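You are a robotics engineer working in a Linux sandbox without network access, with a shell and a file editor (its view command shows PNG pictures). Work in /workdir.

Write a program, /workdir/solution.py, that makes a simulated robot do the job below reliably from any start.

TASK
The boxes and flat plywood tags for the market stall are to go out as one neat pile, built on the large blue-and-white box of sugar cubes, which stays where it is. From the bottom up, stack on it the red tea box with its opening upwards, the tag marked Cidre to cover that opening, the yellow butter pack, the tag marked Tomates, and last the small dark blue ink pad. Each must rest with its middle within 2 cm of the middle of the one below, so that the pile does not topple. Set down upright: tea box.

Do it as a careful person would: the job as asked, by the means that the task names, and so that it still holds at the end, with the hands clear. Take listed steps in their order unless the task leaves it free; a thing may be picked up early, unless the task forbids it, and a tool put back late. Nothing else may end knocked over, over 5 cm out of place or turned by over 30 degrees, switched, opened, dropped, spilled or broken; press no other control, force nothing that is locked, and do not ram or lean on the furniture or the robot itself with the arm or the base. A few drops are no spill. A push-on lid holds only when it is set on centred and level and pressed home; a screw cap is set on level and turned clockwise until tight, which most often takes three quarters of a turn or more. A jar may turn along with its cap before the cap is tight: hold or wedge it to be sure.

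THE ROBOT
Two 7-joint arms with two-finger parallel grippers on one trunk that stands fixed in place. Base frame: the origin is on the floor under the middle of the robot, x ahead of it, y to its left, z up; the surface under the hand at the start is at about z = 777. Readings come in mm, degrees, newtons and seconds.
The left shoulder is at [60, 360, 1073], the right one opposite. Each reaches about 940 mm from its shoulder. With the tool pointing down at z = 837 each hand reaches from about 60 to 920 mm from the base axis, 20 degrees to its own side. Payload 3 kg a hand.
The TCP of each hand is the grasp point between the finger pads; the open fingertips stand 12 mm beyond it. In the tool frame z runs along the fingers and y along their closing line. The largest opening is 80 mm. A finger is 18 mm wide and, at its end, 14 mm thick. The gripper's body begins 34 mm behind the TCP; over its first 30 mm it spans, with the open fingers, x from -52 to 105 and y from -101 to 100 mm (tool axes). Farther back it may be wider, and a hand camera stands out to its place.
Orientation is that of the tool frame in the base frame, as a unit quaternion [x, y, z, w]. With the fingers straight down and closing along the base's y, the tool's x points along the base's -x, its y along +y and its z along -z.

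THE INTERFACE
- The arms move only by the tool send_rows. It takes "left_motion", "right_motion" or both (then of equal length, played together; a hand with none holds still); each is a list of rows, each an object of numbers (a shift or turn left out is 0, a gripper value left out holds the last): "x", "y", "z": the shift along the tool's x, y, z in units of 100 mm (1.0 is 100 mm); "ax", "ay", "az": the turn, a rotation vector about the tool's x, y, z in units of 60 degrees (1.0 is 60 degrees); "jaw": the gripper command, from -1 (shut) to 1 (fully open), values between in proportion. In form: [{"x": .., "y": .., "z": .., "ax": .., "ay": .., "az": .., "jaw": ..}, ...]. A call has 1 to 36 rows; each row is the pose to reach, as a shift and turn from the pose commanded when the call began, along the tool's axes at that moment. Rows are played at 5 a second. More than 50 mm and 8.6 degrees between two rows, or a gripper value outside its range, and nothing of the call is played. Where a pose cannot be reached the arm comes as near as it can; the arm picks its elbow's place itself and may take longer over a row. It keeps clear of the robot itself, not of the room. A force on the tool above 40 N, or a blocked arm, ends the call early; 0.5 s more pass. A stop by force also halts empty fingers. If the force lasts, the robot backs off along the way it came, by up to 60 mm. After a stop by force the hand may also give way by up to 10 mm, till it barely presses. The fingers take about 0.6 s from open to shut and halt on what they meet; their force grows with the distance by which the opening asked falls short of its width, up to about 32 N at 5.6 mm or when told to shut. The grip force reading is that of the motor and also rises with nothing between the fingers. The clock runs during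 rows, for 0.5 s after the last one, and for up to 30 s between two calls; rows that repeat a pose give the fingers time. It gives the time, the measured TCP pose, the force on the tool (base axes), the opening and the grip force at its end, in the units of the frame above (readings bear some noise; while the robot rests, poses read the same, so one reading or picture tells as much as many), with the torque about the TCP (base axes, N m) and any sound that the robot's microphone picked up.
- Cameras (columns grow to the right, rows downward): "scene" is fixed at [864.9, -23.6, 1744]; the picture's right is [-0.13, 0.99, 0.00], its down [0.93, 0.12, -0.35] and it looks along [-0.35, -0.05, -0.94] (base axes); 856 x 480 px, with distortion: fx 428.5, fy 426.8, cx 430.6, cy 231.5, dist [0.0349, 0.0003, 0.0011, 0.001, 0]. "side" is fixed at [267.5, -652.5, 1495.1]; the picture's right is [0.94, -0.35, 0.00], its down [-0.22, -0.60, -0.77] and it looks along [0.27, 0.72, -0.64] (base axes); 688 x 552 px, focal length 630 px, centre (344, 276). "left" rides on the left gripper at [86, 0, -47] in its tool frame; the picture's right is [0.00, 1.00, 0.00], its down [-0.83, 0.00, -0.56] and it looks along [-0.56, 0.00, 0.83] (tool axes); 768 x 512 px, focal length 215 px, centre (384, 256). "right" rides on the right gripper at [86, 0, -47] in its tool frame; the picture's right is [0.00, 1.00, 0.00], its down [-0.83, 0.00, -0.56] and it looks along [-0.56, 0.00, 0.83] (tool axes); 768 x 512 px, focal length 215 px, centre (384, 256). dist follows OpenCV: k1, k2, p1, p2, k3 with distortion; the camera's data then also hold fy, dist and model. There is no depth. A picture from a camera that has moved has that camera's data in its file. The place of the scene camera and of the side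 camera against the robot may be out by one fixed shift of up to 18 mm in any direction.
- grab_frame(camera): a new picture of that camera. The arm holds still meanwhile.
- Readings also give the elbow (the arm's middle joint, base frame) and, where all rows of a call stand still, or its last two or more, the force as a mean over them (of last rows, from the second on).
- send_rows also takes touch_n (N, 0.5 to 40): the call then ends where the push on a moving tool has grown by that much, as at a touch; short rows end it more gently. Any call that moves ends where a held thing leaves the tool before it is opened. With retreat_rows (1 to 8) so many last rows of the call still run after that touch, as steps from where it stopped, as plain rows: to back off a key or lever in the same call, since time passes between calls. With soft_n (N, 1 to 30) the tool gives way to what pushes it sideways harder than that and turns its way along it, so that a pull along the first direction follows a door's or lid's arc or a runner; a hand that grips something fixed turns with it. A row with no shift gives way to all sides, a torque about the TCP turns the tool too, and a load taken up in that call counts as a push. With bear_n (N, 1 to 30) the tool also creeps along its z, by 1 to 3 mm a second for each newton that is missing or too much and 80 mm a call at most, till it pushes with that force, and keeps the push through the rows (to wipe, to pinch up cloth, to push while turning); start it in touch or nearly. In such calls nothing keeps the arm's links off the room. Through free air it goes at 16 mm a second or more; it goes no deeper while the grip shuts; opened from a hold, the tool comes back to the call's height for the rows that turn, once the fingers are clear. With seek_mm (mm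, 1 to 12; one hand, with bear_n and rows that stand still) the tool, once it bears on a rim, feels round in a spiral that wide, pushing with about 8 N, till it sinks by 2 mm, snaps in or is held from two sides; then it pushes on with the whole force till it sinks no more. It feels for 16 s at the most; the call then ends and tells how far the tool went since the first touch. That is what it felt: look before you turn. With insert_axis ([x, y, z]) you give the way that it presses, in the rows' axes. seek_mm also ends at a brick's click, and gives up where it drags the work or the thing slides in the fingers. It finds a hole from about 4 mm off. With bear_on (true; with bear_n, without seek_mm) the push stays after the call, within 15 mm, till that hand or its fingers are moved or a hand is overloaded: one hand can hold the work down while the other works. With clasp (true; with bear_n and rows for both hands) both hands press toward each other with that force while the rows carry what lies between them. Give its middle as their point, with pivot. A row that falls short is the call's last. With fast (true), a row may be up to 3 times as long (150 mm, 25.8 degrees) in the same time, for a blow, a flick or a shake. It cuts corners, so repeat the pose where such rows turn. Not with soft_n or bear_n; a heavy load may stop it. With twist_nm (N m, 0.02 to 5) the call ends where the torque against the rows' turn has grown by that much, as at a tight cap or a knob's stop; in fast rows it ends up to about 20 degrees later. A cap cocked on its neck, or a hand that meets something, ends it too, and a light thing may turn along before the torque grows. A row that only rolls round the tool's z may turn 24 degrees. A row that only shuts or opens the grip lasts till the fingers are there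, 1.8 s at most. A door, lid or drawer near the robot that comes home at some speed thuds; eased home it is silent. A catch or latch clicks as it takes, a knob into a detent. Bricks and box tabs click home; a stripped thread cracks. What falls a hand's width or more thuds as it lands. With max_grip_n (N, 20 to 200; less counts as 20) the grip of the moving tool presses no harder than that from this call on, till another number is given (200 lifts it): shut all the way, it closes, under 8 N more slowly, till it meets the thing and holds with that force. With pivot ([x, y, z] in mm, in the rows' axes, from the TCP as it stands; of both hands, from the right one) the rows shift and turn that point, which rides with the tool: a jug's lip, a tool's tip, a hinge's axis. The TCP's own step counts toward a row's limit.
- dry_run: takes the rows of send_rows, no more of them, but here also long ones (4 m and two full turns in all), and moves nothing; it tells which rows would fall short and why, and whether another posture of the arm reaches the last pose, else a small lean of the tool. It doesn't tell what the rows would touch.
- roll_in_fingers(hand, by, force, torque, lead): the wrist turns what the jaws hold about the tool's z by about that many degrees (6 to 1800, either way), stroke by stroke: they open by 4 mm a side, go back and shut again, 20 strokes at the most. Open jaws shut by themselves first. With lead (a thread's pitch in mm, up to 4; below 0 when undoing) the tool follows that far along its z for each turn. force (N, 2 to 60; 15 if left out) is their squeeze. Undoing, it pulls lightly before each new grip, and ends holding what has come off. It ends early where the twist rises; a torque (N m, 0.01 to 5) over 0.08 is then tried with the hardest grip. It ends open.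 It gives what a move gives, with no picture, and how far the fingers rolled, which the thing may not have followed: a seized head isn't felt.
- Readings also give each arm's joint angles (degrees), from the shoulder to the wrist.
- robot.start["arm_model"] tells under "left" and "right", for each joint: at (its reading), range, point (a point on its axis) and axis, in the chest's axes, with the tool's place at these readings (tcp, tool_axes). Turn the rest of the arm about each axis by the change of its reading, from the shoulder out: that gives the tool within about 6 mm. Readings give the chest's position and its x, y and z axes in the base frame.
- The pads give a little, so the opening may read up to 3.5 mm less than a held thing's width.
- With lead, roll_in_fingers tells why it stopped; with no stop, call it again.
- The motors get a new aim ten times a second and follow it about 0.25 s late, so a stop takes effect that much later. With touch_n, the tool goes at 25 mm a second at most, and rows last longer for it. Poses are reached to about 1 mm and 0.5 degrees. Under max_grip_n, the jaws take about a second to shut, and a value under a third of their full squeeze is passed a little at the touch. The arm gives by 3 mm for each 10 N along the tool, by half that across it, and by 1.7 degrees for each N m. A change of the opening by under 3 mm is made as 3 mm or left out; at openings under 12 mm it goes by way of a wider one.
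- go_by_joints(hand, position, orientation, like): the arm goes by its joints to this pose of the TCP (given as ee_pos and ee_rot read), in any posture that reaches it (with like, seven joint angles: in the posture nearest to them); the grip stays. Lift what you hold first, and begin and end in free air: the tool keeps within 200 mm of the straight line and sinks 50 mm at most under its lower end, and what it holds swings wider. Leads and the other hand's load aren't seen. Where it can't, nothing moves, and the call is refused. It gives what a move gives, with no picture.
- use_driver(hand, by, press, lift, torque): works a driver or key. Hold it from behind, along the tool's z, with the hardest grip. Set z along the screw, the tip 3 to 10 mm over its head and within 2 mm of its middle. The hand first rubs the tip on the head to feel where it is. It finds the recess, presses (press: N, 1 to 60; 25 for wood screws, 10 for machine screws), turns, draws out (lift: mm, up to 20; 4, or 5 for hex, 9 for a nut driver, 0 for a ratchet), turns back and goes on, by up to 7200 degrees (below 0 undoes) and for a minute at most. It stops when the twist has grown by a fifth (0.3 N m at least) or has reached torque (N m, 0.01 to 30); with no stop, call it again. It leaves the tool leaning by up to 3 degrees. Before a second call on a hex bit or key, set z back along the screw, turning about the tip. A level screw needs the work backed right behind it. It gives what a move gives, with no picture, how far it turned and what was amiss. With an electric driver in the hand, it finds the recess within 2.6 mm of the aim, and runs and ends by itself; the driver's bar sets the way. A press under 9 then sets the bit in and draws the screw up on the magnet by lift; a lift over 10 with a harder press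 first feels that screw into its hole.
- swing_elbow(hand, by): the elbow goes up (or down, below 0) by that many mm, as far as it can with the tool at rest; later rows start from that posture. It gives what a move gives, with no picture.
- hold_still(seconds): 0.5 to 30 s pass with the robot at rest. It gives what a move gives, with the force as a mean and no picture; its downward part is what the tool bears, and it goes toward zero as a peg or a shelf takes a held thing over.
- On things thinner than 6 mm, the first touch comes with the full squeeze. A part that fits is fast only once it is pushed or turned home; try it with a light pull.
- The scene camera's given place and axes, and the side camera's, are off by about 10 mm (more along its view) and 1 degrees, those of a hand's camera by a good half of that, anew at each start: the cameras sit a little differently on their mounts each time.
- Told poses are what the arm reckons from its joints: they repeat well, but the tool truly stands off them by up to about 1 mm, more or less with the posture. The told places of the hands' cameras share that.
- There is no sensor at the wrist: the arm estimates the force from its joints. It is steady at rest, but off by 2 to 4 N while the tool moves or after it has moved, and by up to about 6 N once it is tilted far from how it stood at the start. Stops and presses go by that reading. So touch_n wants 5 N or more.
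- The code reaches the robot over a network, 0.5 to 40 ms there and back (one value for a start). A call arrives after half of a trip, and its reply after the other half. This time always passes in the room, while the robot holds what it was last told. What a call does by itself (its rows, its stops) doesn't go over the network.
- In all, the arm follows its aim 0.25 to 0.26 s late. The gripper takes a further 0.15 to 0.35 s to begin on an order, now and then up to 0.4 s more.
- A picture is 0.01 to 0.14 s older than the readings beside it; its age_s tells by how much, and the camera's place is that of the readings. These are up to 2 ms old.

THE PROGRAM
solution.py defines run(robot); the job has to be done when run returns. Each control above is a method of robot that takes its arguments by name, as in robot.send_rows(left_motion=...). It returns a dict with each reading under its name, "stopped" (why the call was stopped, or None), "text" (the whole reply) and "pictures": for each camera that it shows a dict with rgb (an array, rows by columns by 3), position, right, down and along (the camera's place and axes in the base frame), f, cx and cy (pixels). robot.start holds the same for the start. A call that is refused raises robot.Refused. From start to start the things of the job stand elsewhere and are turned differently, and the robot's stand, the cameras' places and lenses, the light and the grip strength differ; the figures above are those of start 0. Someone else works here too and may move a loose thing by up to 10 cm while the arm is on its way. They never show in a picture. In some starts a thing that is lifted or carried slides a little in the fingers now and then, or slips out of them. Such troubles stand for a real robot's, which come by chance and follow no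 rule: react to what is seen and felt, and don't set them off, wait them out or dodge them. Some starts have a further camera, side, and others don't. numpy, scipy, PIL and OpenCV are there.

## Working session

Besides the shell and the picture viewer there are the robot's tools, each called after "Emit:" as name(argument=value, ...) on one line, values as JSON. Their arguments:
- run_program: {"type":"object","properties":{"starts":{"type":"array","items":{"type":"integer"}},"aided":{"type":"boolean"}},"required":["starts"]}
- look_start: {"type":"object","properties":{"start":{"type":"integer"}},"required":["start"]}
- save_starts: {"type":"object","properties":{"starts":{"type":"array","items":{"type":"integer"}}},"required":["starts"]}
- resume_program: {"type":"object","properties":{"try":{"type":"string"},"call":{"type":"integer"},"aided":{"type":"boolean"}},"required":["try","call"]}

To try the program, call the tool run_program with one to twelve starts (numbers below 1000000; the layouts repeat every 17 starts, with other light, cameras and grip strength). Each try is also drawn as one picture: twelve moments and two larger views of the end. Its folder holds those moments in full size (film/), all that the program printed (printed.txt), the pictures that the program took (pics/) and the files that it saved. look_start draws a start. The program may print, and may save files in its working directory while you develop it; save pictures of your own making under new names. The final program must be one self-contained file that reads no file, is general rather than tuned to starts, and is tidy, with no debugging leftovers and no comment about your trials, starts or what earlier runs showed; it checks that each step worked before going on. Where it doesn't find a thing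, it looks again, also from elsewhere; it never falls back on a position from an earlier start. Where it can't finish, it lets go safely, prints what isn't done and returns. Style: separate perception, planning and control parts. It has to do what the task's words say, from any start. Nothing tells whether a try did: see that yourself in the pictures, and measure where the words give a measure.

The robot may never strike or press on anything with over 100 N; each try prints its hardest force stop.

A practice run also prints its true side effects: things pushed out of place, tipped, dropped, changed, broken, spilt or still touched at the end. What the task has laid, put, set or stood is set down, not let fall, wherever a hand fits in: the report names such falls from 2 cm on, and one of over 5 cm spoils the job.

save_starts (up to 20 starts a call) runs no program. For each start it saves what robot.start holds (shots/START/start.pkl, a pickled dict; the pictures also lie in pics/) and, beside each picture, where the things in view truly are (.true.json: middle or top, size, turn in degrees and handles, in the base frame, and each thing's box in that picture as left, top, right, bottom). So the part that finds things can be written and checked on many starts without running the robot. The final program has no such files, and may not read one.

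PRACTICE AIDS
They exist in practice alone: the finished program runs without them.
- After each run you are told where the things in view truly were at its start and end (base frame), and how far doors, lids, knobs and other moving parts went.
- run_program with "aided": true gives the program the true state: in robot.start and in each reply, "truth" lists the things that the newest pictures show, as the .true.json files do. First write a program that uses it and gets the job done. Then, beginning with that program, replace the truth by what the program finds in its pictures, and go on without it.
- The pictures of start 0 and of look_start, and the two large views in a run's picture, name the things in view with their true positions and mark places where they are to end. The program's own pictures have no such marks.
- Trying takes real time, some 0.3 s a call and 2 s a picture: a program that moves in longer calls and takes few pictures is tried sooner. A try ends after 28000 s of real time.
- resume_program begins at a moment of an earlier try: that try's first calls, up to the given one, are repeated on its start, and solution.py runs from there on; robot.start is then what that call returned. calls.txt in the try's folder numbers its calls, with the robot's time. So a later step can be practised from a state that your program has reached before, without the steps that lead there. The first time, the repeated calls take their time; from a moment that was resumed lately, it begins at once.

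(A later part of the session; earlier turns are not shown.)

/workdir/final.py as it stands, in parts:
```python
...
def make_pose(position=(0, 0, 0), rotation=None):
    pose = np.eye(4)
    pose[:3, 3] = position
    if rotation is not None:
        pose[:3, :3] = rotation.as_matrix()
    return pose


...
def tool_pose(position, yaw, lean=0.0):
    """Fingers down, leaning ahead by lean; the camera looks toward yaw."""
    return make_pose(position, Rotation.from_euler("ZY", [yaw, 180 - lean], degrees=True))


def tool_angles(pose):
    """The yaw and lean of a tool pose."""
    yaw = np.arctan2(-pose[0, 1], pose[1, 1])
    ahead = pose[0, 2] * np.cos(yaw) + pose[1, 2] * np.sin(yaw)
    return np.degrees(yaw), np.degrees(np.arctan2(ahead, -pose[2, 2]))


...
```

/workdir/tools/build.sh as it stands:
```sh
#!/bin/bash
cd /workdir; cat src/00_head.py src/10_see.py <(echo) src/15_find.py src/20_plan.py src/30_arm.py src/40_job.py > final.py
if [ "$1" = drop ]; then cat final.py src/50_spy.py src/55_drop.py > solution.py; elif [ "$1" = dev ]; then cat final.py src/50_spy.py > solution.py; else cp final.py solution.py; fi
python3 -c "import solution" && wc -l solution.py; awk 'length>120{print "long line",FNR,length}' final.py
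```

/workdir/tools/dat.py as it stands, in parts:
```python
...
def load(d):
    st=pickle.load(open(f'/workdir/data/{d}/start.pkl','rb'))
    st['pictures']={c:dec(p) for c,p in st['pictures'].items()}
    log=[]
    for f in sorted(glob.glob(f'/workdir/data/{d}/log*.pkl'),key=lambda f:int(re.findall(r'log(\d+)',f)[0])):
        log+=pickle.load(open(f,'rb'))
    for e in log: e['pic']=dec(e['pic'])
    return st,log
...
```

```bash
cd /workdir && grep -n "INJECTED drop at \[-81" runs/018_start97/printed.txt; awk '/INJECTED drop at \[-81/{f=1} f{print; n++} n>130{exit}' runs/018_start97/printed.txt | cut -c1-190 | grep -v "^  TRACK.*\(sugar\|tea\|tag\|ink\)" | head -90
```

```text
307:Setback with the butter pack: INJECTED drop at [-81.  78. 165.]
Setback with the butter pack: INJECTED drop at [-81.  78. 165.]
   #380 t=531.2 l n=2 [609.5, 281.6, 977.3] F=[-0.9, -0.9, -0.6] w=80.0 g=0.1  
   #381 t=532.5 l n=4 [609.2, 282.6, 1042.5] F=[0.1, -0.5, -2.1] w=80.0 g=0.0  
   #383 t=533.4 l n=2 [579.7, 285.5, 1078.4] F=[0.0, 0.3, -1.5] w=80.0 g=0.1  
   #386 t=535.8 l n=9 [618.3, 340.6, 1017.9] F=[-1.0, -0.5, -1.1] w=80.0 g=0.0  
   #389 t=538.1 l n=9 [628.2, 272.0, 988.0] F=[0.8, 0.1, -0.2] w=80.0 g=0.0  
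   #392 t=540.5 l n=9 [600.4, 222.8, 1018.1] F=[-1.0, 0.2, 1.0] w=80.0 g=0.1  
   #395 t=543.0 l n=9 [609.2, 281.6, 980.0] F=[-0.5, -1.9, -1.0] w=80.0 g=0.1  
  FIND #396 butter pack 5 views sup 0.97 ov 0.91 merit 1.60 at [621. 229. 817.] yaw 16 tilt 0 LIE(90, 0) err [-0.4 -1.6 -1.6] 0.4 ttilt 90 [98. 39. 59.] 0.8s
  TRACK #396 butter pack 5 sup 0.97 ov 0.91 merit 1.60 gap 0.0 0.0 at [621. 229. 817.] yaw 16 tilt 0 LIE(90, 0) err [-0.4 -1.6 -1.6] 0.4 ttilt 90
  CLUTTER #396 4700 0.3s
   #397 t=548.6 l n=11 [362.9, 535.6, 1132.2] F=[0.8, 0.1, -0.9] w=80.0 g=0.0  
PLAN #398 butter pack REMOVE right cost 2.1 grip [-8.  0. 25.] [16. 40.] [-30. -50.] by [-300.    0.   19.] 53 0.9s
   #399 t=552.9 r n=18 [612.4, 228.3, 942.9] F=[2.0, 0.2, 0.7] w=52.0 g=0.0  
   #400 t=555.0 r n=8 [614.8, 226.8, 906.9] F=[0.3, 0.3, 1.2] w=52.0 g=0.0  
  TRACK #401 butter pack 1 sup 0.94 ov 0.94 merit 1.60 gap 2.9 0.0 at [623. 232. 817.] yaw 16 tilt 0 LIE(90, 0) err [ 1.8  0.3 -1.6] 0.4 ttilt 90
   #402 t=556.5 r n=4 [616.0, 228.8, 892.6] F=[1.3, -0.7, 1.1] w=52.0 g=0.0  
   #403 t=560.0 r n=11 [616.5, 228.2, 841.9] F=[-0.4, 0.5, 0.9] w=52.0 g=0.0  
  CONFIRM butter pack sup 0.78 ov 0.90 merit 1.41 gap 1.8 2.1 at [622. 233. 817.] yaw 19 tilt 0 LIE(90, 0) err [ 1.6  1.8 -1.6] 2.5 ttilt 90
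   #405 t=561.9 r n=2 [616.4, 228.5, 842.2] F=[0.1, 0.6, 1.3] w=39.2 g=12.9  
   #406 t=563.0 r n=3 [616.1, 228.2, 885.2] F=[1.0, 1.1, -1.2] w=39.2 g=13.1  
  TRACK #407 butter pack held sup 0.80 ov 0.93 merit 1.46 gap 2.0 0.6 at [623. 230. 862.] yaw 17 tilt 1 LIE(90, 0) err [2.6 0.6 0.5] -0.3 ttilt 90
   #408 t=566.6 r n=15 [341.3, 218.4, 882.5] F=[0.0, 0.5, -2.2] w=39.2 g=13.1  
  TRACK #409 butter pack held sup 0.89 ov 0.97 merit 1.57 gap 0.5 1.6 at [321. 230. 876.] yaw 147 tilt 92 LIE(90, 0) err [-0.1 -0.6 -2.2] 80.2 ttilt 90
   #410 t=567.4 r n=1 [342.6, 216.7, 882.1] F=[-0.1, 0.4, -2.2] w=39.2 g=13.0  
   #411 t=569.5 r n=8 [342.3, 216.7, 851.0] F=[0.2, 0.3, -3.5] w=39.2 g=13.1  
   #412 t=571.9 r n=19 [342.8, 216.5, 842.9] F=[-2.6, 0.0, -1.5] w=39.2 g=13.2 stopped in row 9 (right hand): the force on the tool changed by as muc 
  LOWER early -0.6
   #413 t=573.2 r n=2 [342.8, 216.5, 842.8] F=[-2.1, -0.2, -0.4] w=52.8 g=0.1  
   #414 t=574.5 r n=4 [342.6, 216.7, 907.3] F=[-0.6, 1.0, -1.1] w=52.8 g=0.1  
  TRACK #415 butter pack 1 sup 1.00 ov 0.97 merit 1.68 gap 2.0 0.4 at [323. 228. 837.] yaw -121 tilt 0 LIE(0, 90) err [ 0.6  0.4 -0.6] 74.5 ttilt 90
PLAN #416 butter pack REMOVE right cost 2.4 grip [ 0.  0. 28.] [60. 40.] [ -0. -50.] by [  0.   0. -30.] 73 3.6s
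   #417 t=582.1 r n=17 [321.9, 228.7, 966.0] F=[-0.7, -0.4, -0.8] w=72.8 g=0.1  
   #418 t=584.2 r n=8 [322.2, 228.5, 930.8] F=[-0.7, 0.6, 0.9] w=72.8 g=0.1  
  TRACK #419 butter pack 1 sup 0.88 ov 0.77 merit 1.42 gap 1.4 0.2 at [323. 230. 837.] yaw -120 tilt 0 LIE(0, 90) err [ 0.8  1.8 -0.6] 74.9 ttilt 90
   #420 t=585.7 r n=4 [323.6, 229.1, 915.8] F=[0.4, 0.8, 0.9] w=72.8 g=0.0  
   #421 t=588.4 r n=11 [323.1, 229.6, 865.9] F=[-0.3, -0.4, 1.7] w=72.8 g=0.0  
  CONFIRM butter pack sup 0.80 ov 0.72 merit 1.31 gap 0.5 0.5 at [323. 229. 837.] yaw -120 tilt 0 LIE(0, 90) err [ 0.5  1.2 -0.6] 75.4 ttilt 90
   #423 t=590.2 r n=2 [323.3, 229.5, 866.2] F=[-0.6, -1.1, 2.6] w=60.0 g=16.8  
   #424 t=591.3 r n=3 [323.7, 229.4, 908.6] F=[-0.1, -0.9, -2.6] w=60.0 g=16.7  
  TRACK #425 butter pack held sup 0.82 ov 0.71 merit 1.31 gap 0.6 0.5 at [324. 230. 880.] yaw -120 tilt 1 LIE(0, 90) err [-1.8  0.9  0. ] -27.0 ttilt 90
   #426 t=593.1 r n=16 [334.4, 228.8, 909.9] F=[-0.6, -1.0, 0.3] w=57.6 g=0.0 stopped in row 6 (right hand): the held thing left the tool; the comma 
Setback with the butter pack: stopped in row 6 (right hand): the held thing left the tool; the commanded pose is now the measured one
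   #428 t=595.9 r n=2 [334.9, 228.8, 909.8] F=[-0.5, -1.2, 0.1] w=73.6 g=0.0  
   #429 t=597.2 r n=4 [334.5, 228.8, 974.8] F=[2.1, 0.4, -0.8] w=73.6 g=0.2  
   #430 t=601.2 r n=17 [410.1, -359.8, 1132.5] F=[0.7, 1.4, 0.6] w=73.6 g=0.1  
   #432 t=603.5 l n=9 [338.9, 226.3, 1076.6] F=[0.0, -0.3, -1.0] w=80.0 g=0.1  
   #435 t=605.8 l n=9 [393.0, 268.1, 1017.8] F=[-0.2, -1.9, -2.3] w=80.0 g=0.1  
   #438 t=608.2 l n=9 [411.8, 191.6, 987.3] F=[0.1, 0.1, -0.8] w=80.0 g=0.1  
   #441 t=610.5 l n=9 [341.3, 160.2, 1017.5] F=[-0.2, -0.9, -0.9] w=80.0 g=0.1  
   #444 t=612.9 l n=9 [377.8, 208.4, 977.4] F=[-1.9, -0.8, -0.5] w=80.0 g=0.0  
  FIND #445 butter pack 5 views sup 0.98 ov 0.90 merit 1.61 at [320. 214. 837.] yaw 48 tilt 0 LIE(0, 90) err [ 0.6  2.2 -1.3] -0.1 ttilt 90 [39. 59. 98.] 1.3s
  TRACK #445 butter pack 5 sup 0.98 ov 0.91 merit 1.61 gap 0.0 0.1 at [320. 214. 837.] yaw -132 tilt 0 LIE(0, 90) err [ 0.6  2.2 -1.3] -0.2 ttilt 90
  CLUTTER #445 4692 0.3s
   #446 t=619.0 l n=11 [363.5, 534.4, 1132.5] F=[-0.5, 0.1, -1.6] w=80.0 g=0.1  
PLAN #447 butter pack REMOVE right cost 2.2 grip [ 0.  0. 28.] [48. 40.] [ -0. -50.] by [  0.   0. -30.] 73 0.8s
   #448 t=622.9 r n=17 [319.9, 214.2, 964.1] F=[-0.6, -0.8, 1.8] w=73.6 g=0.0  
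   #449 t=625.0 r n=8 [320.6, 214.4, 929.9] F=[1.2, 0.1, 2.3] w=73.6 g=0.0  
  TRACK #450 butter pack 1 sup 0.66 ov 0.79 merit 1.21 gap 4.2 0.5 at [322. 218. 837.] yaw -133 tilt 0 LIE(0, 90) err [-3.4  1.2 -1.3] -0.7 ttilt 90
   #451 t=626.4 r n=4 [322.5, 217.4, 915.2] F=[-0.1, 1.4, 0.6] w=73.6 g=0.0  
   #452 t=629.1 r n=11 [322.3, 217.2, 865.0] F=[0.6, -0.1, 1.4] w=73.6 g=0.0  
  CONFIRM butter pack sup 0.66 ov 0.70 merit 1.15 gap 2.6 3.6 at [319. 217. 837.] yaw -129 tilt 0 LIE(0, 90) err [-1.  -0.3 -1.3] 3.0 ttilt 90
   #454 t=630.9 r n=2 [322.1, 217.4, 865.1] F=[0.2, -0.8, 1.2] w=60.0 g=17.2  
   #455 t=632.0 r n=3 [321.6, 217.4, 908.1] F=[1.5, 0.3, -1.8] w=60.0 g=16.9  
  TRACK #456 butter pack held sup 0.77 ov 0.65 merit 1.23 gap 1.1 0.4 at [321. 217. 881.] yaw -132 tilt 0 LIE(0, 90) err [-3.   1.1 -0.2] -38.3 ttilt 90
   #457 t=633.2 r n=15 [326.4, 216.4, 909.9] F=[-0.1, -0.2, -1.7] w=60.0 g=17.7  
   #459 t=635.8 r n=3 [322.2, 217.4, 902.5] F=[0.1, 0.1, -1.8] w=60.0 g=17.8  
   #460 t=639.0 r n=13 [321.8, 217.7, 865.4] F=[1.3, -0.3, 0.3] w=60.0 g=17.5  
Setback with the butter pack: the right hand fell short by 68 mm
   #461 t=640.3 r n=2 [321.4, 217.8, 864.2] F=[-0.1, 0.4, 1.2] w=73.2 g=0.0  
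   #462 t=641.6 r n=4 [321.7, 217.5, 929.6] F=[-0.6, -0.5, 0.0] w=73.2 g=0.1  
   #463 t=645.7 r n=18 [410.6, -359.0, 1132.3] F=[-0.3, 1.2, 0.7] w=73.2 g=0.1  
   #465 t=648.8 l n=9 [332.5, 212.7, 1076.7] F=[-0.1, -0.5, -0.7] w=80.0 g=0.1  
   #468 t=651.1 l n=9 [387.6, 251.3, 1017.8] F=[-0.3, -1.1, -0.4] w=80.0 g=0.1  
   #471 t=653.5 l n=9 [403.3, 174.4, 987.8] F=[0.2, -0.6, -0.5] w=80.0 g=0.1  
   #474 t=655.8 l n=9 [330.4, 146.3, 1017.4] F=[0.3, 0.4, -0.3] w=80.0 g=0.0  
   #477 t=658.3 l n=9 [369.5, 193.5, 977.1] F=[-1.3, -1.3, -0.6] w=80.0 g=0.2  
  FIND #478 butter pack 5 views sup 0.98 ov 0.89 merit 1.60 at [321. 213. 837.] yaw 48 tilt 0 LIE(0, 90) err [-2.3  0.4 -1.3] 86.6 ttilt 90 [39. 59. 98.] 1.3s
  TRACK #478 butter pack 5 sup 0.98 ov 0.90 merit 1.61 gap 0.0 0.0 at [321. 213. 837.] yaw -132 tilt 0 LIE(0, 90) err [-2.3  0.3 -1.3] 86.6 ttilt 90
  CLUTTER #478 4677 0.2s
   #479 t=665.9 l n=11 [363.0, 534.5, 1134.2] F=[-1.3, -1.6, -0.5] w=80.0 g=0.0  
  dry right hand would fall short: row 6, 7, 8, 9, 10, 11 (row 6: the arm would meet the other arm; short by 12.0 mm and 1.0 degrees; another posture of the arm reaches the last pose)
  dry right hand would fall short: row 6, 7, 8, 9, 10, 11 (row 6: the arm would meet the other arm; short by 12.0 mm and 1.0 degrees; another posture of the arm reaches the last pose)
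  dry right hand would fall short: row 6, 7, 8, 9, 10, 11 (row 6: the arm would meet the other arm; short by 21.0 mm and 2.0 degrees; another posture of the arm reaches the last pose)
  dry right hand would fall short: row 6, 7, 8, 9, 10, 11 (row 6: the arm would meet the other arm; short by 12.0 mm and 1.0 degrees; another posture of the arm reaches the last pose)
  dry right hand would fall short: row 6, 7, 8, 9, 10, 11 (row 6: the arm would meet the other arm; short by 20.0 mm and 2.0 degrees; another posture of the arm reaches the last pose)
  dry right hand would fall short: row 6, 7, 8, 9, 10, 11 (row 6: the arm would meet the other arm; short by 24.0 mm and 2.0 degrees; another posture of the arm reaches the last pose)
  dry right hand would fall short: row 6, 7, 8, 9, 10, 11 (row 6: the arm would meet the other arm; short by 18.0 mm and 2.0 degrees; another posture of the arm reaches the last pose)
  dry right hand would fall short: row 6, 7, 8, 9, 10, 11 (row 6: the arm would meet the other arm; short by 24.0 mm and 2.0 degrees; another posture of the arm reaches the last pose)
  dry right hand would fall short: row 6, 7, 8, 9, 10, 11 (row 6: the arm would meet the other arm; short by 23.0 mm and 2.0 degrees; another posture of the arm reaches the last pose)
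```

```bash
cd /workdir && ls runs/018_start97 | head; grep -n "^ *45[67][^0-9]" -A0 runs/018_start97/calls.txt | cut -c1-900; grep "^PLAN" runs/018_start97/printed.txt | tail -28 | cut -c1-150; cat tools/env.py tools/ed.py
```

```text
calls.txt
film
film.png
pics
printed.txt
solution.py
456:456 632.0 s grab_frame
457:457 633.2 s send_rows
PLAN #366 butter pack STACK left cost 0.1 grip [ 0.  0. -2.] [6. 0.] [-7.  0.] by [-137.  160.  132.] 73 0.2s
PLAN #398 butter pack REMOVE right cost 2.1 grip [-8.  0. 25.] [16. 40.] [-30. -50.] by [-300.    0.   19.] 53 0.9s
PLAN #416 butter pack REMOVE right cost 2.4 grip [ 0.  0. 28.] [60. 40.] [ -0. -50.] by [  0.   0. -30.] 73 3.6s
PLAN #447 butter pack REMOVE right cost 2.2 grip [ 0.  0. 28.] [48. 40.] [ -0. -50.] by [  0.   0. -30.] 73 0.8s
PLAN #489 butter pack REMOVE right cost 3.0 grip [ 0.  0. 28.] [48. 48.] [ -0. -42.] by [  0.   0. -30.] 73 3.3s
PLAN #509 butter pack REMOVE right cost 2.6 grip [ 6.  0. 28.] [48. 40.] [ -0. -50.] by [  0.   0. -30.] 73 3.5s
PLAN #529 butter pack REMOVE right cost 3.1 grip [ 6.  0. 28.] [47. 40.] [ -0. -50.] by [  0.   0. -30.] 73 3.3s
PLAN #570 butter pack REMOVE right cost 4.7 grip [ 0.  0. 28.] [47. 48.] [ -0. -42.] by [  0.   0. -30.] 73 3.8s
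PLAN #590 butter pack REMOVE right cost 4.7 grip [13. -0. 28.] [48. 40.] [ -0. -50.] by [  0.   0. -30.] 73 3.3s
PLAN #610 butter pack REMOVE right cost 5.1 grip [ 6.  0. 28.] [48. 40.] [ -0. -50.] by [  0.   0. -30.] 73 3.5s
PLAN #647 butter pack REMOVE right cost 6.7 grip [ 0.  0. 28.] [47. 48.] [ -0. -42.] by [  0.   0. -30.] 73 5.9s
PLAN #667 butter pack REMOVE right cost 7.0 grip [13.  0. 28.] [47. 40.] [ -0. -50.] by [  0.   0. -30.] 73 5.8s
PLAN #687 butter pack REMOVE right cost 7.6 grip [-6.  0. 25.] [47.  0.] [47.  0.] by [25. 50.  0.] 73 5.7s
PLAN #707 butter pack REMOVE right cost 8.1 grip [ 0.  0. 28.] [46. 40.] [ -0. -50.] by [  0.   0. -30.] 73 6.0s
PLAN #743 butter pack REMOVE right cost 8.4 grip [ 6.  0. 28.] [47. 48.] [ -0. -42.] by [  0.   0. -30.] 73 3.7s
PLAN #763 butter pack REMOVE right cost 9.3 grip [13.  0. 28.] [47. 40.] [ -0. -50.] by [  0.   0. -30.] 73 6.6s
PLAN #783 butter pack REMOVE right cost 10.1 grip [ 0.  0. 28.] [47. 40.] [ -0. -50.] by [  0.   0. -30.] 73 6.0s
PLAN #814 butter pack REMOVE right cost 6.2 grip [ 0.  0. 28.] [58. 40.] [ -0. -50.] by [  0.   0. -30.] 73 1.5s
PLAN #834 butter pack REMOVE right cost 6.7 grip [ 0.  0. 28.] [58. 40.] [ -0. -50.] by [  0.   0. -30.] 73 1.5s
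PLAN #854 butter pack REMOVE right cost 7.2 grip [ 6.  0. 28.] [57. 40.] [ -0. -50.] by [  0.   0. -30.] 73 1.6s
PLAN #874 butter pack REMOVE right cost 7.8 grip [ 6.  0. 28.] [57. 40.] [ -0. -50.] by [  0.   0. -30.] 73 1.5s
PLAN #894 butter pack REMOVE right cost 8.7 grip [ 0.  0. 28.] [58. 40.] [ -0. -50.] by [  0.   0. -30.] 73 1.4s
PLAN #914 butter pack REMOVE right cost 9.4 grip [13. -0. 28.] [58. 40.] [ -0. -50.] by [  0.   0. -30.] 73 1.5s
PLAN #934 butter pack REMOVE right cost 9.8 grip [ 6. -0. 28.] [57. 40.] [ -0. -50.] by [  0.   0. -30.] 73 1.6s
PLAN #954 butter pack REMOVE right cost 10.2 grip [13.  0. 28.] [58. 40.] [ -0. -50.] by [  0.   0. -30.] 73 1.5s
PLAN #974 butter pack REMOVE right cost 11.1 grip [ 0.  0. 28.] [57. 40.] [ -0. -50.] by [  0.   0. -30.] 73 1.6s
PLAN #994 butter pack REMOVE right cost 11.8 grip [ 6. -0. 28.] [57. 40.] [ -0. -50.] by [  0.   0. -30.] 73 1.5s
PLAN #1014 butter pack REMOVE right cost 12.2 grip [13.  0. 28.] [57. 40.] [ -0. -50.] by [  0.   0. -30.] 73 1.8s
exec(open('/workdir/tools/caltest.py').read().replace("__name__=='__main__'","0"))
DS=[d for d in sorted(os.listdir('/workdir/data')) if d!='008_start21' and 'start' in d]
def tthings(truth):
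    out={}; tags=[t for t in truth if 'tag' in t['name']]
    for t in truth:
        n=t['name']
        if 'tag' in n and len(tags)==2: n=TAGS[tags.index(t)]
        if n in PILE or 'tag' in n: out[n]=tbox(t)
    return out
def survey_truth(log):
    T={}
    for e in log:
        if 'survey' in e['note']: T.update({k:v for k,v in tthings(e['truth']).items() if k in PILE})
    return T
def ready(d):
    st,log,cams,P=prep(d); T=survey_truth(log); V=[e['v'] for e in log if 'survey' in e['note']]
    mid=np.mean([b.centre for b in T.values()],0); z=counter_height(P); O=counter_outline(V,mid,z)
    balance_white(V,Grid(O.mean(0)*0+mid[:2],200,5),z)
    return log,V,T,Scene({},np.empty((0,3)),O,z)
def err(b,t):
    e=localise(t.pose,b.centre); return '[%5.1f %5.1f %5.1f] yaw %5.1f tilt %4.1f'%(*e,wrap(b.yaw-t.yaw,180),b.tilt)
def show(cl,b,t=None,scope=1.5,w=450,h=300,tint=False):
    v=cl.view; P=np.clip(v.project(b.corners),0,(768,460)); c=(P.min(0)+P.max(0))/2; k=min(w/(np.ptp(P[:,0])*1.3+9),h/(np.ptp(P[:,1])*1.3+9))
    A=np.array([[k,0,w/2-k*c[0]],[0,k,h/2-k*c[1]]]); f=lambda p:p@A[:,:2].T+A[:,2]
    src=np.uint8(np.clip(v.rgb/v.camera.white*120,0,255))[...,::-1].copy()
    if tint: src=cv2.merge([np.uint8(cl.tint*255)]*2+[np.uint8(255-cl.open*255)])
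    im=cv2.warpAffine(src,A,(w,h),flags=cv2.INTER_CUBIC)
    for bb,col in [(t,(255,255,0)),(b,(0,255,0))]:
        if bb is None: continue
        px=v.project(transform(bb.pose,cl.look.vertices*bb.size)); Q=np.clip(f(px),-9000,9000)
        for i,j in border(cl.look.faces,px)|border(cl.look.tinted_faces,px): cv2.line(im,tuple(np.int32(Q[i]*16)),tuple(np.int32(Q[j]*16)),col,1,cv2.LINE_AA,4)
    _,_,p,s=cl.edges(b,scope)
    for q,w_ in zip(f(p),s): cv2.circle(im,tuple(np.int32(q*16)),28,(255,0,255) if w_>.1 else (0,0,255),-1,cv2.LINE_AA,4)
    return im
def th(n,b): return Thing(b.pose,np.array(b.size,float),n,LOOKS[n][0])
def ways(n,size=None):
    t=Thing(np.eye(4),np.array(ROUGH_SIZE[n],float) if size is None else size,n,LOOKS[n][0]); return [t.lying_as(l) for l in LOOKS[n]]
def plot_scene(sc,V,others=(),k=1.9,px=385):
    g=Grid(np.mean([b.centre for b in sc.things.values()],0)+[30,20,0],px*k/2*1.15,k*1.15)
    S=np.array([v.from_above(v.rgb,g,sc.floor+1) for v in V]).astype(np.float32); M=np.array([v.from_above(v.unmasked,g,sc.floor+1) for v in V]); S[M==0]=np.nan
    im=np.uint8(np.clip(np.nan_to_num(np.nanmedian(S,0)),0,255))[...,::-1].copy(); f=lambda p:np.int32(((p[...,:2]-g.origin)/g.step).round())
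    for p in sc.clutter: cv2.circle(im,tuple(f(p)),1,tuple(int(c) for c in JET[int(min((p[2]-sc.floor)*2+30,255))]),-1)
    cv2.polylines(im,[f(sc.outline)],True,(0,255,0))
    for b in sc.things.values(): cv2.polylines(im,[f(b.corners[[0,2,6,4]])],True,(0,255,0))
    for b in others: cv2.polylines(im,[f(b.corners[[0,2,6,4]])],True,(255,255,255))
    return im[:px,:px]
JET=cv2.applyColorMap(np.arange(256,dtype=np.uint8)[None],cv2.COLORMAP_JET)[0]
def cached(d):
    import pickle
    C=pickle.load(open('/workdir/data/cache.pkl','rb'))[d]
    L=pickle.load(open(f'/workdir/data/{d}/log0.pkl','rb')); cams={k:Camera(*c) for k,c in C['cams'].items()}
    L=[e for e in L if 'survey' in e['note'] and e['cam'] in SIDES]
    for e in L: e['pic']=dec(e['pic'])
    V=[mkview(e,cams) for e in L]
    O={}
    for e in L:
        for t in e['truth']:
            if 'size' in t and any(k in t['name'] for k in('peg','stamp','ashtray')): O[(t['name'],)+tuple(np.round(np.array(t['centre'])/15))]=tbox(t)
    return V,Scene({n:Thing(p,s,n,LOOKS[n][0]) for n,(p,s) in C['things'].items()},np.empty((0,3)),C['outline'],C['floor']),O
def ctx(e):
    cams={k:Camera(*c) for k,c in e['cams'].items()}; s=e['scene']
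    return mkview(e,cams),Scene({n:Thing(p,z,n,LOOKS[n][i]) for n,(p,z,i) in s['things'].items()},np.empty((0,3)),s['outline'],s['floor'])
RECENT=[d for d in DS if d[:3] in('012','013','014','015','016','017')]
def logged_survey(d):
    st,log=load(d); E=[e for e in log if e['scene']['things']][0]; sc=ctx([e for e in log if len(e['scene']['things'])==6][0])[1]; V=[]
    for e in log[:10]: e['cams']=E['cams']; V.append(ctx(e)[0])
    return log,V,sc
H,S,F,P,A,J,SPY=['/workdir/src/'+n for n in('00_head.py','10_see.py','15_find.py','20_plan.py','30_arm.py','40_job.py','50_spy.py')]
def sub(f,a,b):
    s=open(f).read(); assert s.count(a)==1,(f,s.count(a),a); open(f,'w').write(s.replace(a,b))
def between(f,a,z,b):
    s=open(f).read(); assert s.count(a)==1,(f,s.count(a),a); i=s.index(a); j=s.index(z,i+1) if z else len(s); open(f,'w').write(s[:i]+b+s[j:])
```

```bash
cd /workdir && tools/build.sh >/dev/null && cat final.py - > solution.py <<'EOF'

def run(robot):
    r=robot.hold_still(seconds=0.5); print(r['text'])
    pose=make_pose(r['right_ee_pos'],Rotation.from_quat(r['right_ee_rot'])); print(tool_angles(pose))
    y,l=tool_angles(pose)
    W=[tool_pose(pose[:3,3]+s*np.array([25,0,0]),y*(1-s),l+(-50-l)*s) for s in np.linspace(0,1,15)[1:]]
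    def row(p):
        c=np.linalg.inv(pose)@p; t=Rotation.from_matrix(c[:3,:3]).as_rotvec(degrees=True)
        return dict(zip(("x","y","z","ax","ay","az"),map(float,(*c[:3,3]/100,*t/60))))
    rows=[row(p) for p in W]
    print(robot.dry_run(right_motion=rows)['text'])
    r=robot.send_rows(right_motion=rows); print(r['text']); print(r['stopped'])
EOF
```

```text
(no output)
```

Emit:
resume_program(try="018_start97", call=455)

```text
start 97: the program ran to its end; ended at 634 s after 3 calls; force stops 0; side effects: cold butter block tipped; cold butter block is still touched; picture: runs/019_start97/film.png
truly, at the start (base frame, mm): tea box middle [574.0, 822.0, 827.0], turned 6.0 degrees; sugar box middle [537.0, 370.0, 815.0], turned -7.0 degrees; plywood crate tag middle [271.0, 221.0, 789.0], turned 6.0 degrees; butter pack middle [574.0, 233.0, 808.0], turned 6.0 degrees; plywood crate tag middle [334.0, 493.0, 789.0], turned 6.0 degrees; ink pad middle [246.0, 299.0, 795.0], turned 6.0 degrees; clothes peg jaw middle [370.0, 631.0, 793.0], turned to -0.0 degrees (shut 0.0, open 17.0); clothes peg middle [361.0, 633.0, 793.0], turned 81.0 degrees; clothes peg jaw middle [308.0, 639.0, 793.0], turned to -0.0 degrees (shut 0.0, open 17.0); brown door handle middle [872.0, 52.0, 1060.0], turned to -0.0 degrees (shut 0.0, open 35.0); clothes peg middle [311.0, 648.0, 793.0], turned -15.0 degrees; clothes peg jaw middle [262.0, 679.0, 793.0], turned to -0.0 degrees (shut 0.0, open 17.0); date stamp middle [660.0, 500.0, 824.0], turned 6.0 degrees; clothes peg middle [258.0, 687.0, 793.0], turned 36.0 degrees; clothes peg jaw middle [317.0, 725.0, 793.0], turned to -0.0 degrees (shut 0.0, open 17.0); clothes peg middle [315.0, 734.0,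 793.0], turned 15.0 degrees
truly, at the end (base frame, mm): tea box middle [537.0, 369.0, 881.0], turned -7.0 degrees; sugar box middle [537.0, 370.0, 815.0], turned -7.0 degrees; plywood crate tag middle [536.0, 369.0, 921.0], turned -7.0 degrees; butter pack middle [319.0, 211.0, 882.0], turned -140.0 degrees; plywood crate tag middle [334.0, 493.0, 789.0], turned 6.0 degrees; ink pad middle [499.0, 648.0, 795.0], turned 5.0 degrees; clothes peg jaw middle [370.0, 631.0, 793.0], turned to -0.0 degrees (shut 0.0, open 17.0); clothes peg middle [361.0, 633.0, 793.0], turned 81.0 degrees; clothes peg jaw middle [308.0, 639.0, 793.0], turned to -0.0 degrees (shut 0.0, open 17.0); clothes peg middle [311.0, 648.0, 793.0], turned -15.0 degrees; clothes peg jaw middle [262.0, 679.0, 793.0], turned to -0.0 degrees (shut 0.0, open 17.0); clothes peg middle [258.0, 687.0, 793.0], turned 36.0 degrees; clothes peg jaw middle [317.0, 725.0, 793.0], turned to -0.0 degrees (shut 0.0, open 17.0); clothes peg middle [315.0, 734.0, 793.0], turned 15.0 degrees; date stamp middle [660.0, 500.0, 824.0], turned 6.0 degrees
truly, parts that move: clothes peg jaw turns from 0 (shut) to 17 (open) degrees: -0 at the start, -0 to -0 on the way, -0 at the end; clothes peg jaw turns from 0 (shut) to 17 (open) degrees: -0 at the start, -0 to -0 on the way, -0 at the end; brown door handle turns from 0 (shut) to 35 (open) degrees: -0 at the start, -0 to -0 on the way, -0 at the end; clothes peg jaw turns from 0 (shut) to 17 (open) degrees: -0 at the start, -0 to -0 on the way, -0 at the end; clothes peg jaw turns from 0 (shut) to 17 (open) degrees: -0 at the start, -0 to -0 on the way, -0 at the end; clothes peg jaw turns from 0 (shut) to 17 (open) degrees: -0 at the start, -0 to -0 on the way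, -0 at the end
time_s: 633.0
left_ee_pos: [363.6, 534.2, 1132.4]
left_ee_rot: [-0.256, 0.967, -0.002, 0.004]
left_wrist_force: [0.1, -0.5, -1.0]
left_mean force: [0.1, -0.48, -1.03]
left_ft_torque: [-0.05, -0.14, -0.07]
left_grip_width: 80.0
left_grip_force: 0.2
left_joint angles: [91.2, 56.9, -136.8, 142.6, 35.5, 86.2, -34.5]
left_elbow: [112.0, 127.0, 1296.0]
right_ee_pos: [322.1, 217.3, 908.1]
right_ee_rot: [-0.38, 0.859, 0.138, 0.314]
right_wrist_force: [1.4, 0.0, -2.0]
right_mean force: [1.35, 0.0, -1.93]
right_ft_torque: [-0.13, 0.35, -0.12]
right_grip_width: 60.0
right_grip_force: 17.5
right_joint angles: [-74.0, -29.8, 140.0, 131.6, -3.2, -11.9, 31.8]
right_elbow: [53.0, -142.0, 1316.1]
chest position: [0.0, 0.0, 1072.9]
chest axes: [[1.0, 0.0, 0.0], [0.0, 1.0, 0.0], [0.0, 0.0, 1.0]]
(np.float64(47.69423048497937), np.float64(40.11951629520655))
right hand would fall short: row 3, 4, 5, 6, 7, 8, 9, 10, 11, 12, 13, 14 (row 3: the arm would meet the other arm; short by 2.0 mm and 7.0 degrees; another posture of the arm reaches the last pose)
time_s: 634.1
left_ee_pos: [363.5, 534.2, 1132.4]
left_ee_rot: [-0.256, 0.967, -0.002, 0.004]
left_wrist_force: [0.2, -0.8, -0.9]
left_ft_torque: [-0.1, -0.22, 0.0]
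left_grip_width: 80.0
left_grip_force: 0.0
left_joint angles: [91.2, 56.9, -136.8, 142.6, 35.5, 86.2, -34.5]
left_elbow: [112.0, 127.0, 1296.0]
right_ee_pos: [325.1, 217.4, 907.8]
right_ee_rot: [-0.338, 0.911, 0.082, 0.222]
right_wrist_force: [-0.1, 0.0, -1.8]
right_ft_torque: [-0.1, 0.07, -0.06]
right_grip_width: 60.0
right_grip_force: 16.9
right_joint angles: [-80.7, -25.4, 146.9, 125.7, -1.0, 8.7, 32.0]
right_elbow: [71.9, -157.1, 1328.9]
right hand out of reach, approached as far as the arm can: row 3 (row 3: the arm would meet the other arm; short by 2.0 mm and 7.0 degrees)
right joints allow a turn about the tool's z of: [0.0, -260.0]
chest position: [0.0, 0.0, 1072.9]
chest axes: [[1.0, 0.0, 0.0], [0.0, 1.0, 0.0], [0.0, 0.0, 1.0]]
None
```

```bash
cd /workdir && tools/build.sh && cat > /tmp/elb.py <<'EOF'
import pickle,os,glob,numpy as np
np.set_printoptions(suppress=True,linewidth=200)
for d in sorted(os.listdir('data')):
    if d[:3] not in ('014','015','018'): continue
    L=[]
    for i in range(40):
        f=f'data/{d}/log{i}.pkl'
        if os.path.exists(f): L+=[e['read'] for e in pickle.load(open(f,'rb'))]
    if not L: continue
    l=np.array([r['left_elbow'] for r in L]); r_=np.array([r['right_elbow'] for r in L])
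    jl=np.array([r['left_joint angles'] for r in L]); jr=np.array([r['right_joint angles'] for r in L])
    print(d,len(L),'min dist',np.linalg.norm(l-r_,axis=1).min().round(),'L y',l[:,1].min(),l[:,1].max(),'z',l[:,2].min().round(),'R y',r_[:,1].min(),r_[:,1].max(),'z',r_[:,2].min().round(),'j3',np.abs(jl[:,2]).max(),np.abs(jr[:,2]).max())
EOF
python3 /tmp/elb.py; python3 -c "
import pickle
s=pickle.load(open('/workdir/shots/0/start.pkl','rb')); print(s['arm_model']['left']['range'],s['arm_model']['right']['range'])"
```

```text
2037 solution.py
014_start67 69 min dist 585.0 L y 209.0 505.1 z 1099.0 R y -473.0 -189.0 z 1155.0 j3 35.3 95.1
014_start69 101 min dist 392.0 L y 137.0 516.8 z 1200.0 R y -447.1 -149.7 z 1246.0 j3 138.7 25.7
014_start75 57 min dist 605.0 L y 172.0 432.0 z 1103.0 R y -367.1 -149.8 z 1157.0 j3 26.4 35.2
014_start76 67 min dist 519.0 L y 158.1 435.0 z 1241.0 R y -572.8 -222.0 z 1148.0 j3 17.4 145.7
014_start77 86 min dist 507.0 L y 227.0 468.1 z 1235.0 R y -429.0 -154.1 z 1246.0 j3 42.7 16.9
014_start78 107 min dist 498.0 L y 250.9 484.0 z 1213.0 R y -427.2 -149.1 z 1247.0 j3 48.5 18.3
014_start79 88 min dist 513.0 L y 212.9 514.0 z 1196.0 R y -349.3 -141.1 z 1164.0 j3 63.8 47.6
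014_start80 68 min dist 499.0 L y 257.9 527.0 z 1235.0 R y -451.9 -118.9 z 1249.0 j3 45.6 21.0
014_start81 79 min dist 574.0 L y 241.0 457.1 z 1209.0 R y -424.1 -134.1 z 1230.0 j3 42.0 24.5
014_start82 50 min dist 625.0 L y 196.0 349.1 z 1165.0 R y -450.0 -274.2 z 1240.0 j3 46.9 49.7
014_start83 69 min dist 494.0 L y 194.2 472.0 z 1231.0 R y -448.9 -145.0 z 1248.0 j3 75.8 20.4
014_start85 67 min dist 552.0 L y 212.8 413.1 z 1117.0 R y -394.7 -84.7 z 1110.0 j3 17.2 132.4
015_start86 68 min dist 584.0 L y 209.1 531.9 z 1192.0 R y -418.2 -155.9 z 1246.0 j3 64.4 21.0
015_start87 50 min dist 583.0 L y 161.1 428.0 z 1237.0 R y -391.9 -195.0 z 1126.0 j3 18.2 48.8
015_start88 62 min dist 604.0 L y 106.2 412.1 z 1206.0 R y -654.0 -142.2 z 1112.0 j3 26.8 133.0
015_start89 87 min dist 576.0 L y 172.0 668.0 z 1065.0 R y -450.0 -146.9 z 1248.0 j3 142.2 20.7
015_start90 52 min dist 527.0 L y 195.0 480.9 z 1100.0 R y -372.0 -88.1 z 1228.0 j3 26.7 131.8
015_start91 52 min dist 656.0 L y 160.9 463.1 z 1159.0 R y -379.9 -156.1 z 1208.0 j3 23.4 26.9
015_start92 82 min dist 583.0 L y 164.0 423.1 z 1111.0 R y -375.1 -140.8 z 1153.0 j3 20.5 30.7
015_start93 67 min dist 524.0 L y 182.2 427.1 z 1245.0 R y -472.0 -221.0 z 1144.0 j3 15.6 112.0
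015_start94 69 min dist 509.0 L y 250.0 472.0 z 1237.0 R y -409.1 -160.2 z 1246.0 j3 43.9 22.6
015_start95 71 min dist 603.0 L y 231.0 459.0 z 1193.0 R y -428.9 -156.9 z 1249.0 j3 87.2 16.1
015_start96 62 min dist 475.0 L y 216.2 511.9 z 1194.0 R y -423.2 -149.1 z 1246.0 j3 63.1 20.2
015_start97 256 min dist 450.0 L y 39.1 646.0 z 1134.0 R y -417.8 -105.0 z 1161.0 j3 132.2 35.0
018_start101 123 min dist 499.0 L y 154.0 507.0 z 1107.0 R y -576.1 -129.9 z 1137.0 j3 34.2 138.1
018_start102 43 min dist 586.0 L y 188.2 387.0 z 1125.0 R y -381.9 -241.1 z 1223.0 j3 16.1 43.6
018_start105 135 min dist 378.0 L y 146.0 345.9 z 1222.0 R y -682.9 -139.9 z 1095.0 j3 44.4 136.9
018_start107 132 min dist 415.0 L y 155.9 542.8 z 1102.0 R y -582.1 -57.9 z 1165.0 j3 143.5 145.3
018_start97 260 min dist 246.0 L y 63.9 553.9 z 1119.0 R y -648.9 -112.0 z 1190.0 j3 150.6 144.1
018_start98 97 min dist 573.0 L y 194.8 623.9 z 1221.0 R y -447.1 -143.9 z 1249.0 j3 127.9 20.0
[[-164.0, 164.0], [-99.0, 99.0], [-164.0, 164.0], [6.0, 174.0], [-164.0, 164.0], [-33.0, 179.0], [-209.0, 119.0]] [[-164.0, 164.0], [-99.0, 99.0], [-164.0, 164.0], [6.0, 174.0], [-164.0, 164.0], [-33.0, 179.0], [-209.0, 119.0]]
```

```bash
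cd /workdir && cat final.py - > solution.py <<'EOF'

def run(robot):
    def show(r,w): print(w,r['time_s'],r['left_ee_pos'],r['left_joint angles'],r['left_elbow'],r['stopped'])
    r=robot.hold_still(seconds=0.5); show(r,'start')
    r=robot.swing_elbow(hand='left',by=200); show(r,'swing')
    try:
        r=robot.swing_elbow(hand='left',by=200); show(r,'swing'); print(r['text'][-400:])
    except robot.Refused as e: print('refused',e)
    try:
        r=robot.go_by_joints(hand='left',position=r['left_ee_pos'],orientation=r['left_ee_rot'],like=[12.6, 3.8, 6.7, 113.4, -0.5, 62.8, 19.4]); show(r,'joints')
        r=robot.go_by_joints(hand='left',position=r['left_ee_pos'],orientation=r['left_ee_rot'],like=[12.6, 3.8, 6.7, 113.4, -0.5, 62.8, 19.4]); show(r,'joints')
    except robot.Refused as e: print('refused',e)
    pose=make_pose(r['right_ee_pos'],Rotation.from_quat(r['right_ee_rot'])); print(tool_angles(pose))
    y,l=tool_angles(pose)
    W=[tool_pose(pose[:3,3]+s*np.array([25,0,0]),y*(1-s),l+(-50-l)*s) for s in np.linspace(0,1,15)[1:]]
    def row(p):
        c=np.linalg.inv(pose)@p; t=Rotation.from_matrix(c[:3,:3]).as_rotvec(degrees=True)
        return dict(zip(("x","y","z","ax","ay","az"),map(float,(*c[:3,3]/100,*t/60))))
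    rows=[row(p) for p in W]
    print(robot.dry_run(right_motion=rows)['text'])
    r=robot.send_rows(right_motion=rows); print(r['text'][500:]); print(r['stopped'])
EOF
```

```text
(no output)
```

Emit:
resume_program(try="018_start97", call=455)

```text
start 97: the program ran to its end; ended at 646 s after 7 calls; force stops 0; side effects: cold butter block is still touched; picture: runs/020_start97/film.png
truly, at the start (base frame, mm): tea box middle [574.0, 822.0, 827.0], turned 6.0 degrees; sugar box middle [537.0, 370.0, 815.0], turned -7.0 degrees; plywood crate tag middle [271.0, 221.0, 789.0], turned 6.0 degrees; butter pack middle [574.0, 233.0, 808.0], turned 6.0 degrees; plywood crate tag middle [334.0, 493.0, 789.0], turned 6.0 degrees; ink pad middle [246.0, 299.0, 795.0], turned 6.0 degrees; clothes peg jaw middle [370.0, 631.0, 793.0], turned to -0.0 degrees (shut 0.0, open 17.0); clothes peg middle [361.0, 633.0, 793.0], turned 81.0 degrees; clothes peg jaw middle [308.0, 639.0, 793.0], turned to -0.0 degrees (shut 0.0, open 17.0); brown door handle middle [872.0, 52.0, 1060.0], turned to -0.0 degrees (shut 0.0, open 35.0); clothes peg middle [311.0, 648.0, 793.0], turned -15.0 degrees; clothes peg jaw middle [262.0, 679.0, 793.0], turned to -0.0 degrees (shut 0.0, open 17.0); date stamp middle [660.0, 500.0, 824.0], turned 6.0 degrees; clothes peg middle [258.0, 687.0, 793.0], turned 36.0 degrees; clothes peg jaw middle [317.0, 725.0, 793.0], turned to -0.0 degrees (shut 0.0, open 17.0); clothes peg middle [315.0, 734.0, 793.0], turned 15.0 degrees
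truly, at the end (base frame, mm): tea box middle [537.0, 369.0, 881.0], turned -7.0 degrees; sugar box middle [537.0, 370.0, 815.0], turned -7.0 degrees; plywood crate tag middle [536.0, 369.0, 921.0], turned -7.0 degrees; butter pack middle [320.0, 217.0, 911.0], turned 180.0 degrees; plywood crate tag middle [334.0, 493.0, 789.0], turned 6.0 degrees; ink pad middle [499.0, 648.0, 795.0], turned 5.0 degrees; clothes peg jaw middle [370.0, 631.0, 793.0], turned to -0.0 degrees (shut 0.0, open 17.0); clothes peg middle [361.0, 633.0, 793.0], turned 81.0 degrees; clothes peg jaw middle [308.0, 639.0, 793.0], turned to -0.0 degrees (shut 0.0, open 17.0); clothes peg middle [311.0, 648.0, 793.0], turned -15.0 degrees; clothes peg jaw middle [262.0, 679.0, 793.0], turned to -0.0 degrees (shut 0.0, open 17.0); clothes peg middle [258.0, 687.0, 793.0], turned 36.0 degrees; clothes peg jaw middle [317.0, 725.0, 793.0], turned to -0.0 degrees (shut 0.0, open 17.0); clothes peg middle [315.0, 734.0, 793.0], turned 15.0 degrees; date stamp middle [660.0, 500.0, 824.0], turned 6.0 degrees
truly, parts that move: clothes peg jaw turns from 0 (shut) to 17 (open) degrees: -0 at the start, -0 to -0 on the way, -0 at the end; clothes peg jaw turns from 0 (shut) to 17 (open) degrees: -0 at the start, -0 to -0 on the way, -0 at the end; brown door handle turns from 0 (shut) to 35 (open) degrees: -0 at the start, -0 to -0 on the way, -0 at the end; clothes peg jaw turns from 0 (shut) to 17 (open) degrees: -0 at the start, -0 to -0 on the way, -0 at the end; clothes peg jaw turns from 0 (shut) to 17 (open) degrees: -0 at the start, -0 to -0 on the way, -0 at the end
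start 633.0 [363.6, 534.2, 1132.4] [91.2, 56.9, -136.8, 142.6, 35.5, 86.2, -34.5] [112.0, 127.0, 1296.0] None
swing 634.5 [363.3, 534.2, 1132.3] [126.3, 40.7, -160.7, 144.9, 13.3, 74.4, -12.7] [-5.0, 224.8, 1363.0] None
swing 635.3 [363.4, 534.1, 1132.6] [126.2, 40.8, -160.7, 144.8, 13.4, 74.4, -12.8] [-5.0, 224.8, 1363.0] None

right_ee_pos: [322.1, 217.3, 908.2]
right_ee_rot: [-0.38, 0.859, 0.138, 0.314]
right_wrist_force: [0.7, 0.8, -1.9]
right_ft_torque: [-0.2, 0.13, 0.05]
right_grip_width: 60.0
right_grip_force: 16.9
right_joint angles: [-74.0, -29.8, 140.0, 131.6, -3.2, -11.9, 31.8]
right_elbow: [53.0, -142.0, 1316.1]
chest position: [0.0, 0.0, 1072.9]
chest axes: [[1.0, 0.0, 0.0], [0.0, 1.0, 0.0], [0.0, 0.0, 1.0]]
joints 642.0 [363.9, 534.0, 1132.1] [-28.7, -37.9, -1.1, 145.0, -0.3, 72.9, 0.2] [-54.0, 299.0, 1373.1] None
joints 642.7 [364.0, 534.0, 1132.0] [-28.7, -38.0, -1.0, 145.0, -0.3, 72.9, 0.2] [-54.0, 299.0, 1373.1] None
(np.float64(47.59573134926115), np.float64(40.1354375673308))
every row is in reach
ce: 17.3
right_joint angles: [-102.8, -55.1, 140.2, 72.6, 62.8, 107.1, 32.3]
right_elbow: [177.1, -83.9, 1202.0]
right joints allow a turn about the tool's z of: [80.0, -240.0]
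chest position: [0.0, 0.0, 1072.9]
chest axes: [[1.0, 0.0, -0.0001], [0.0, 1.0, 0.0001], [0.0001, -0.0001, 1.0]]
None
```

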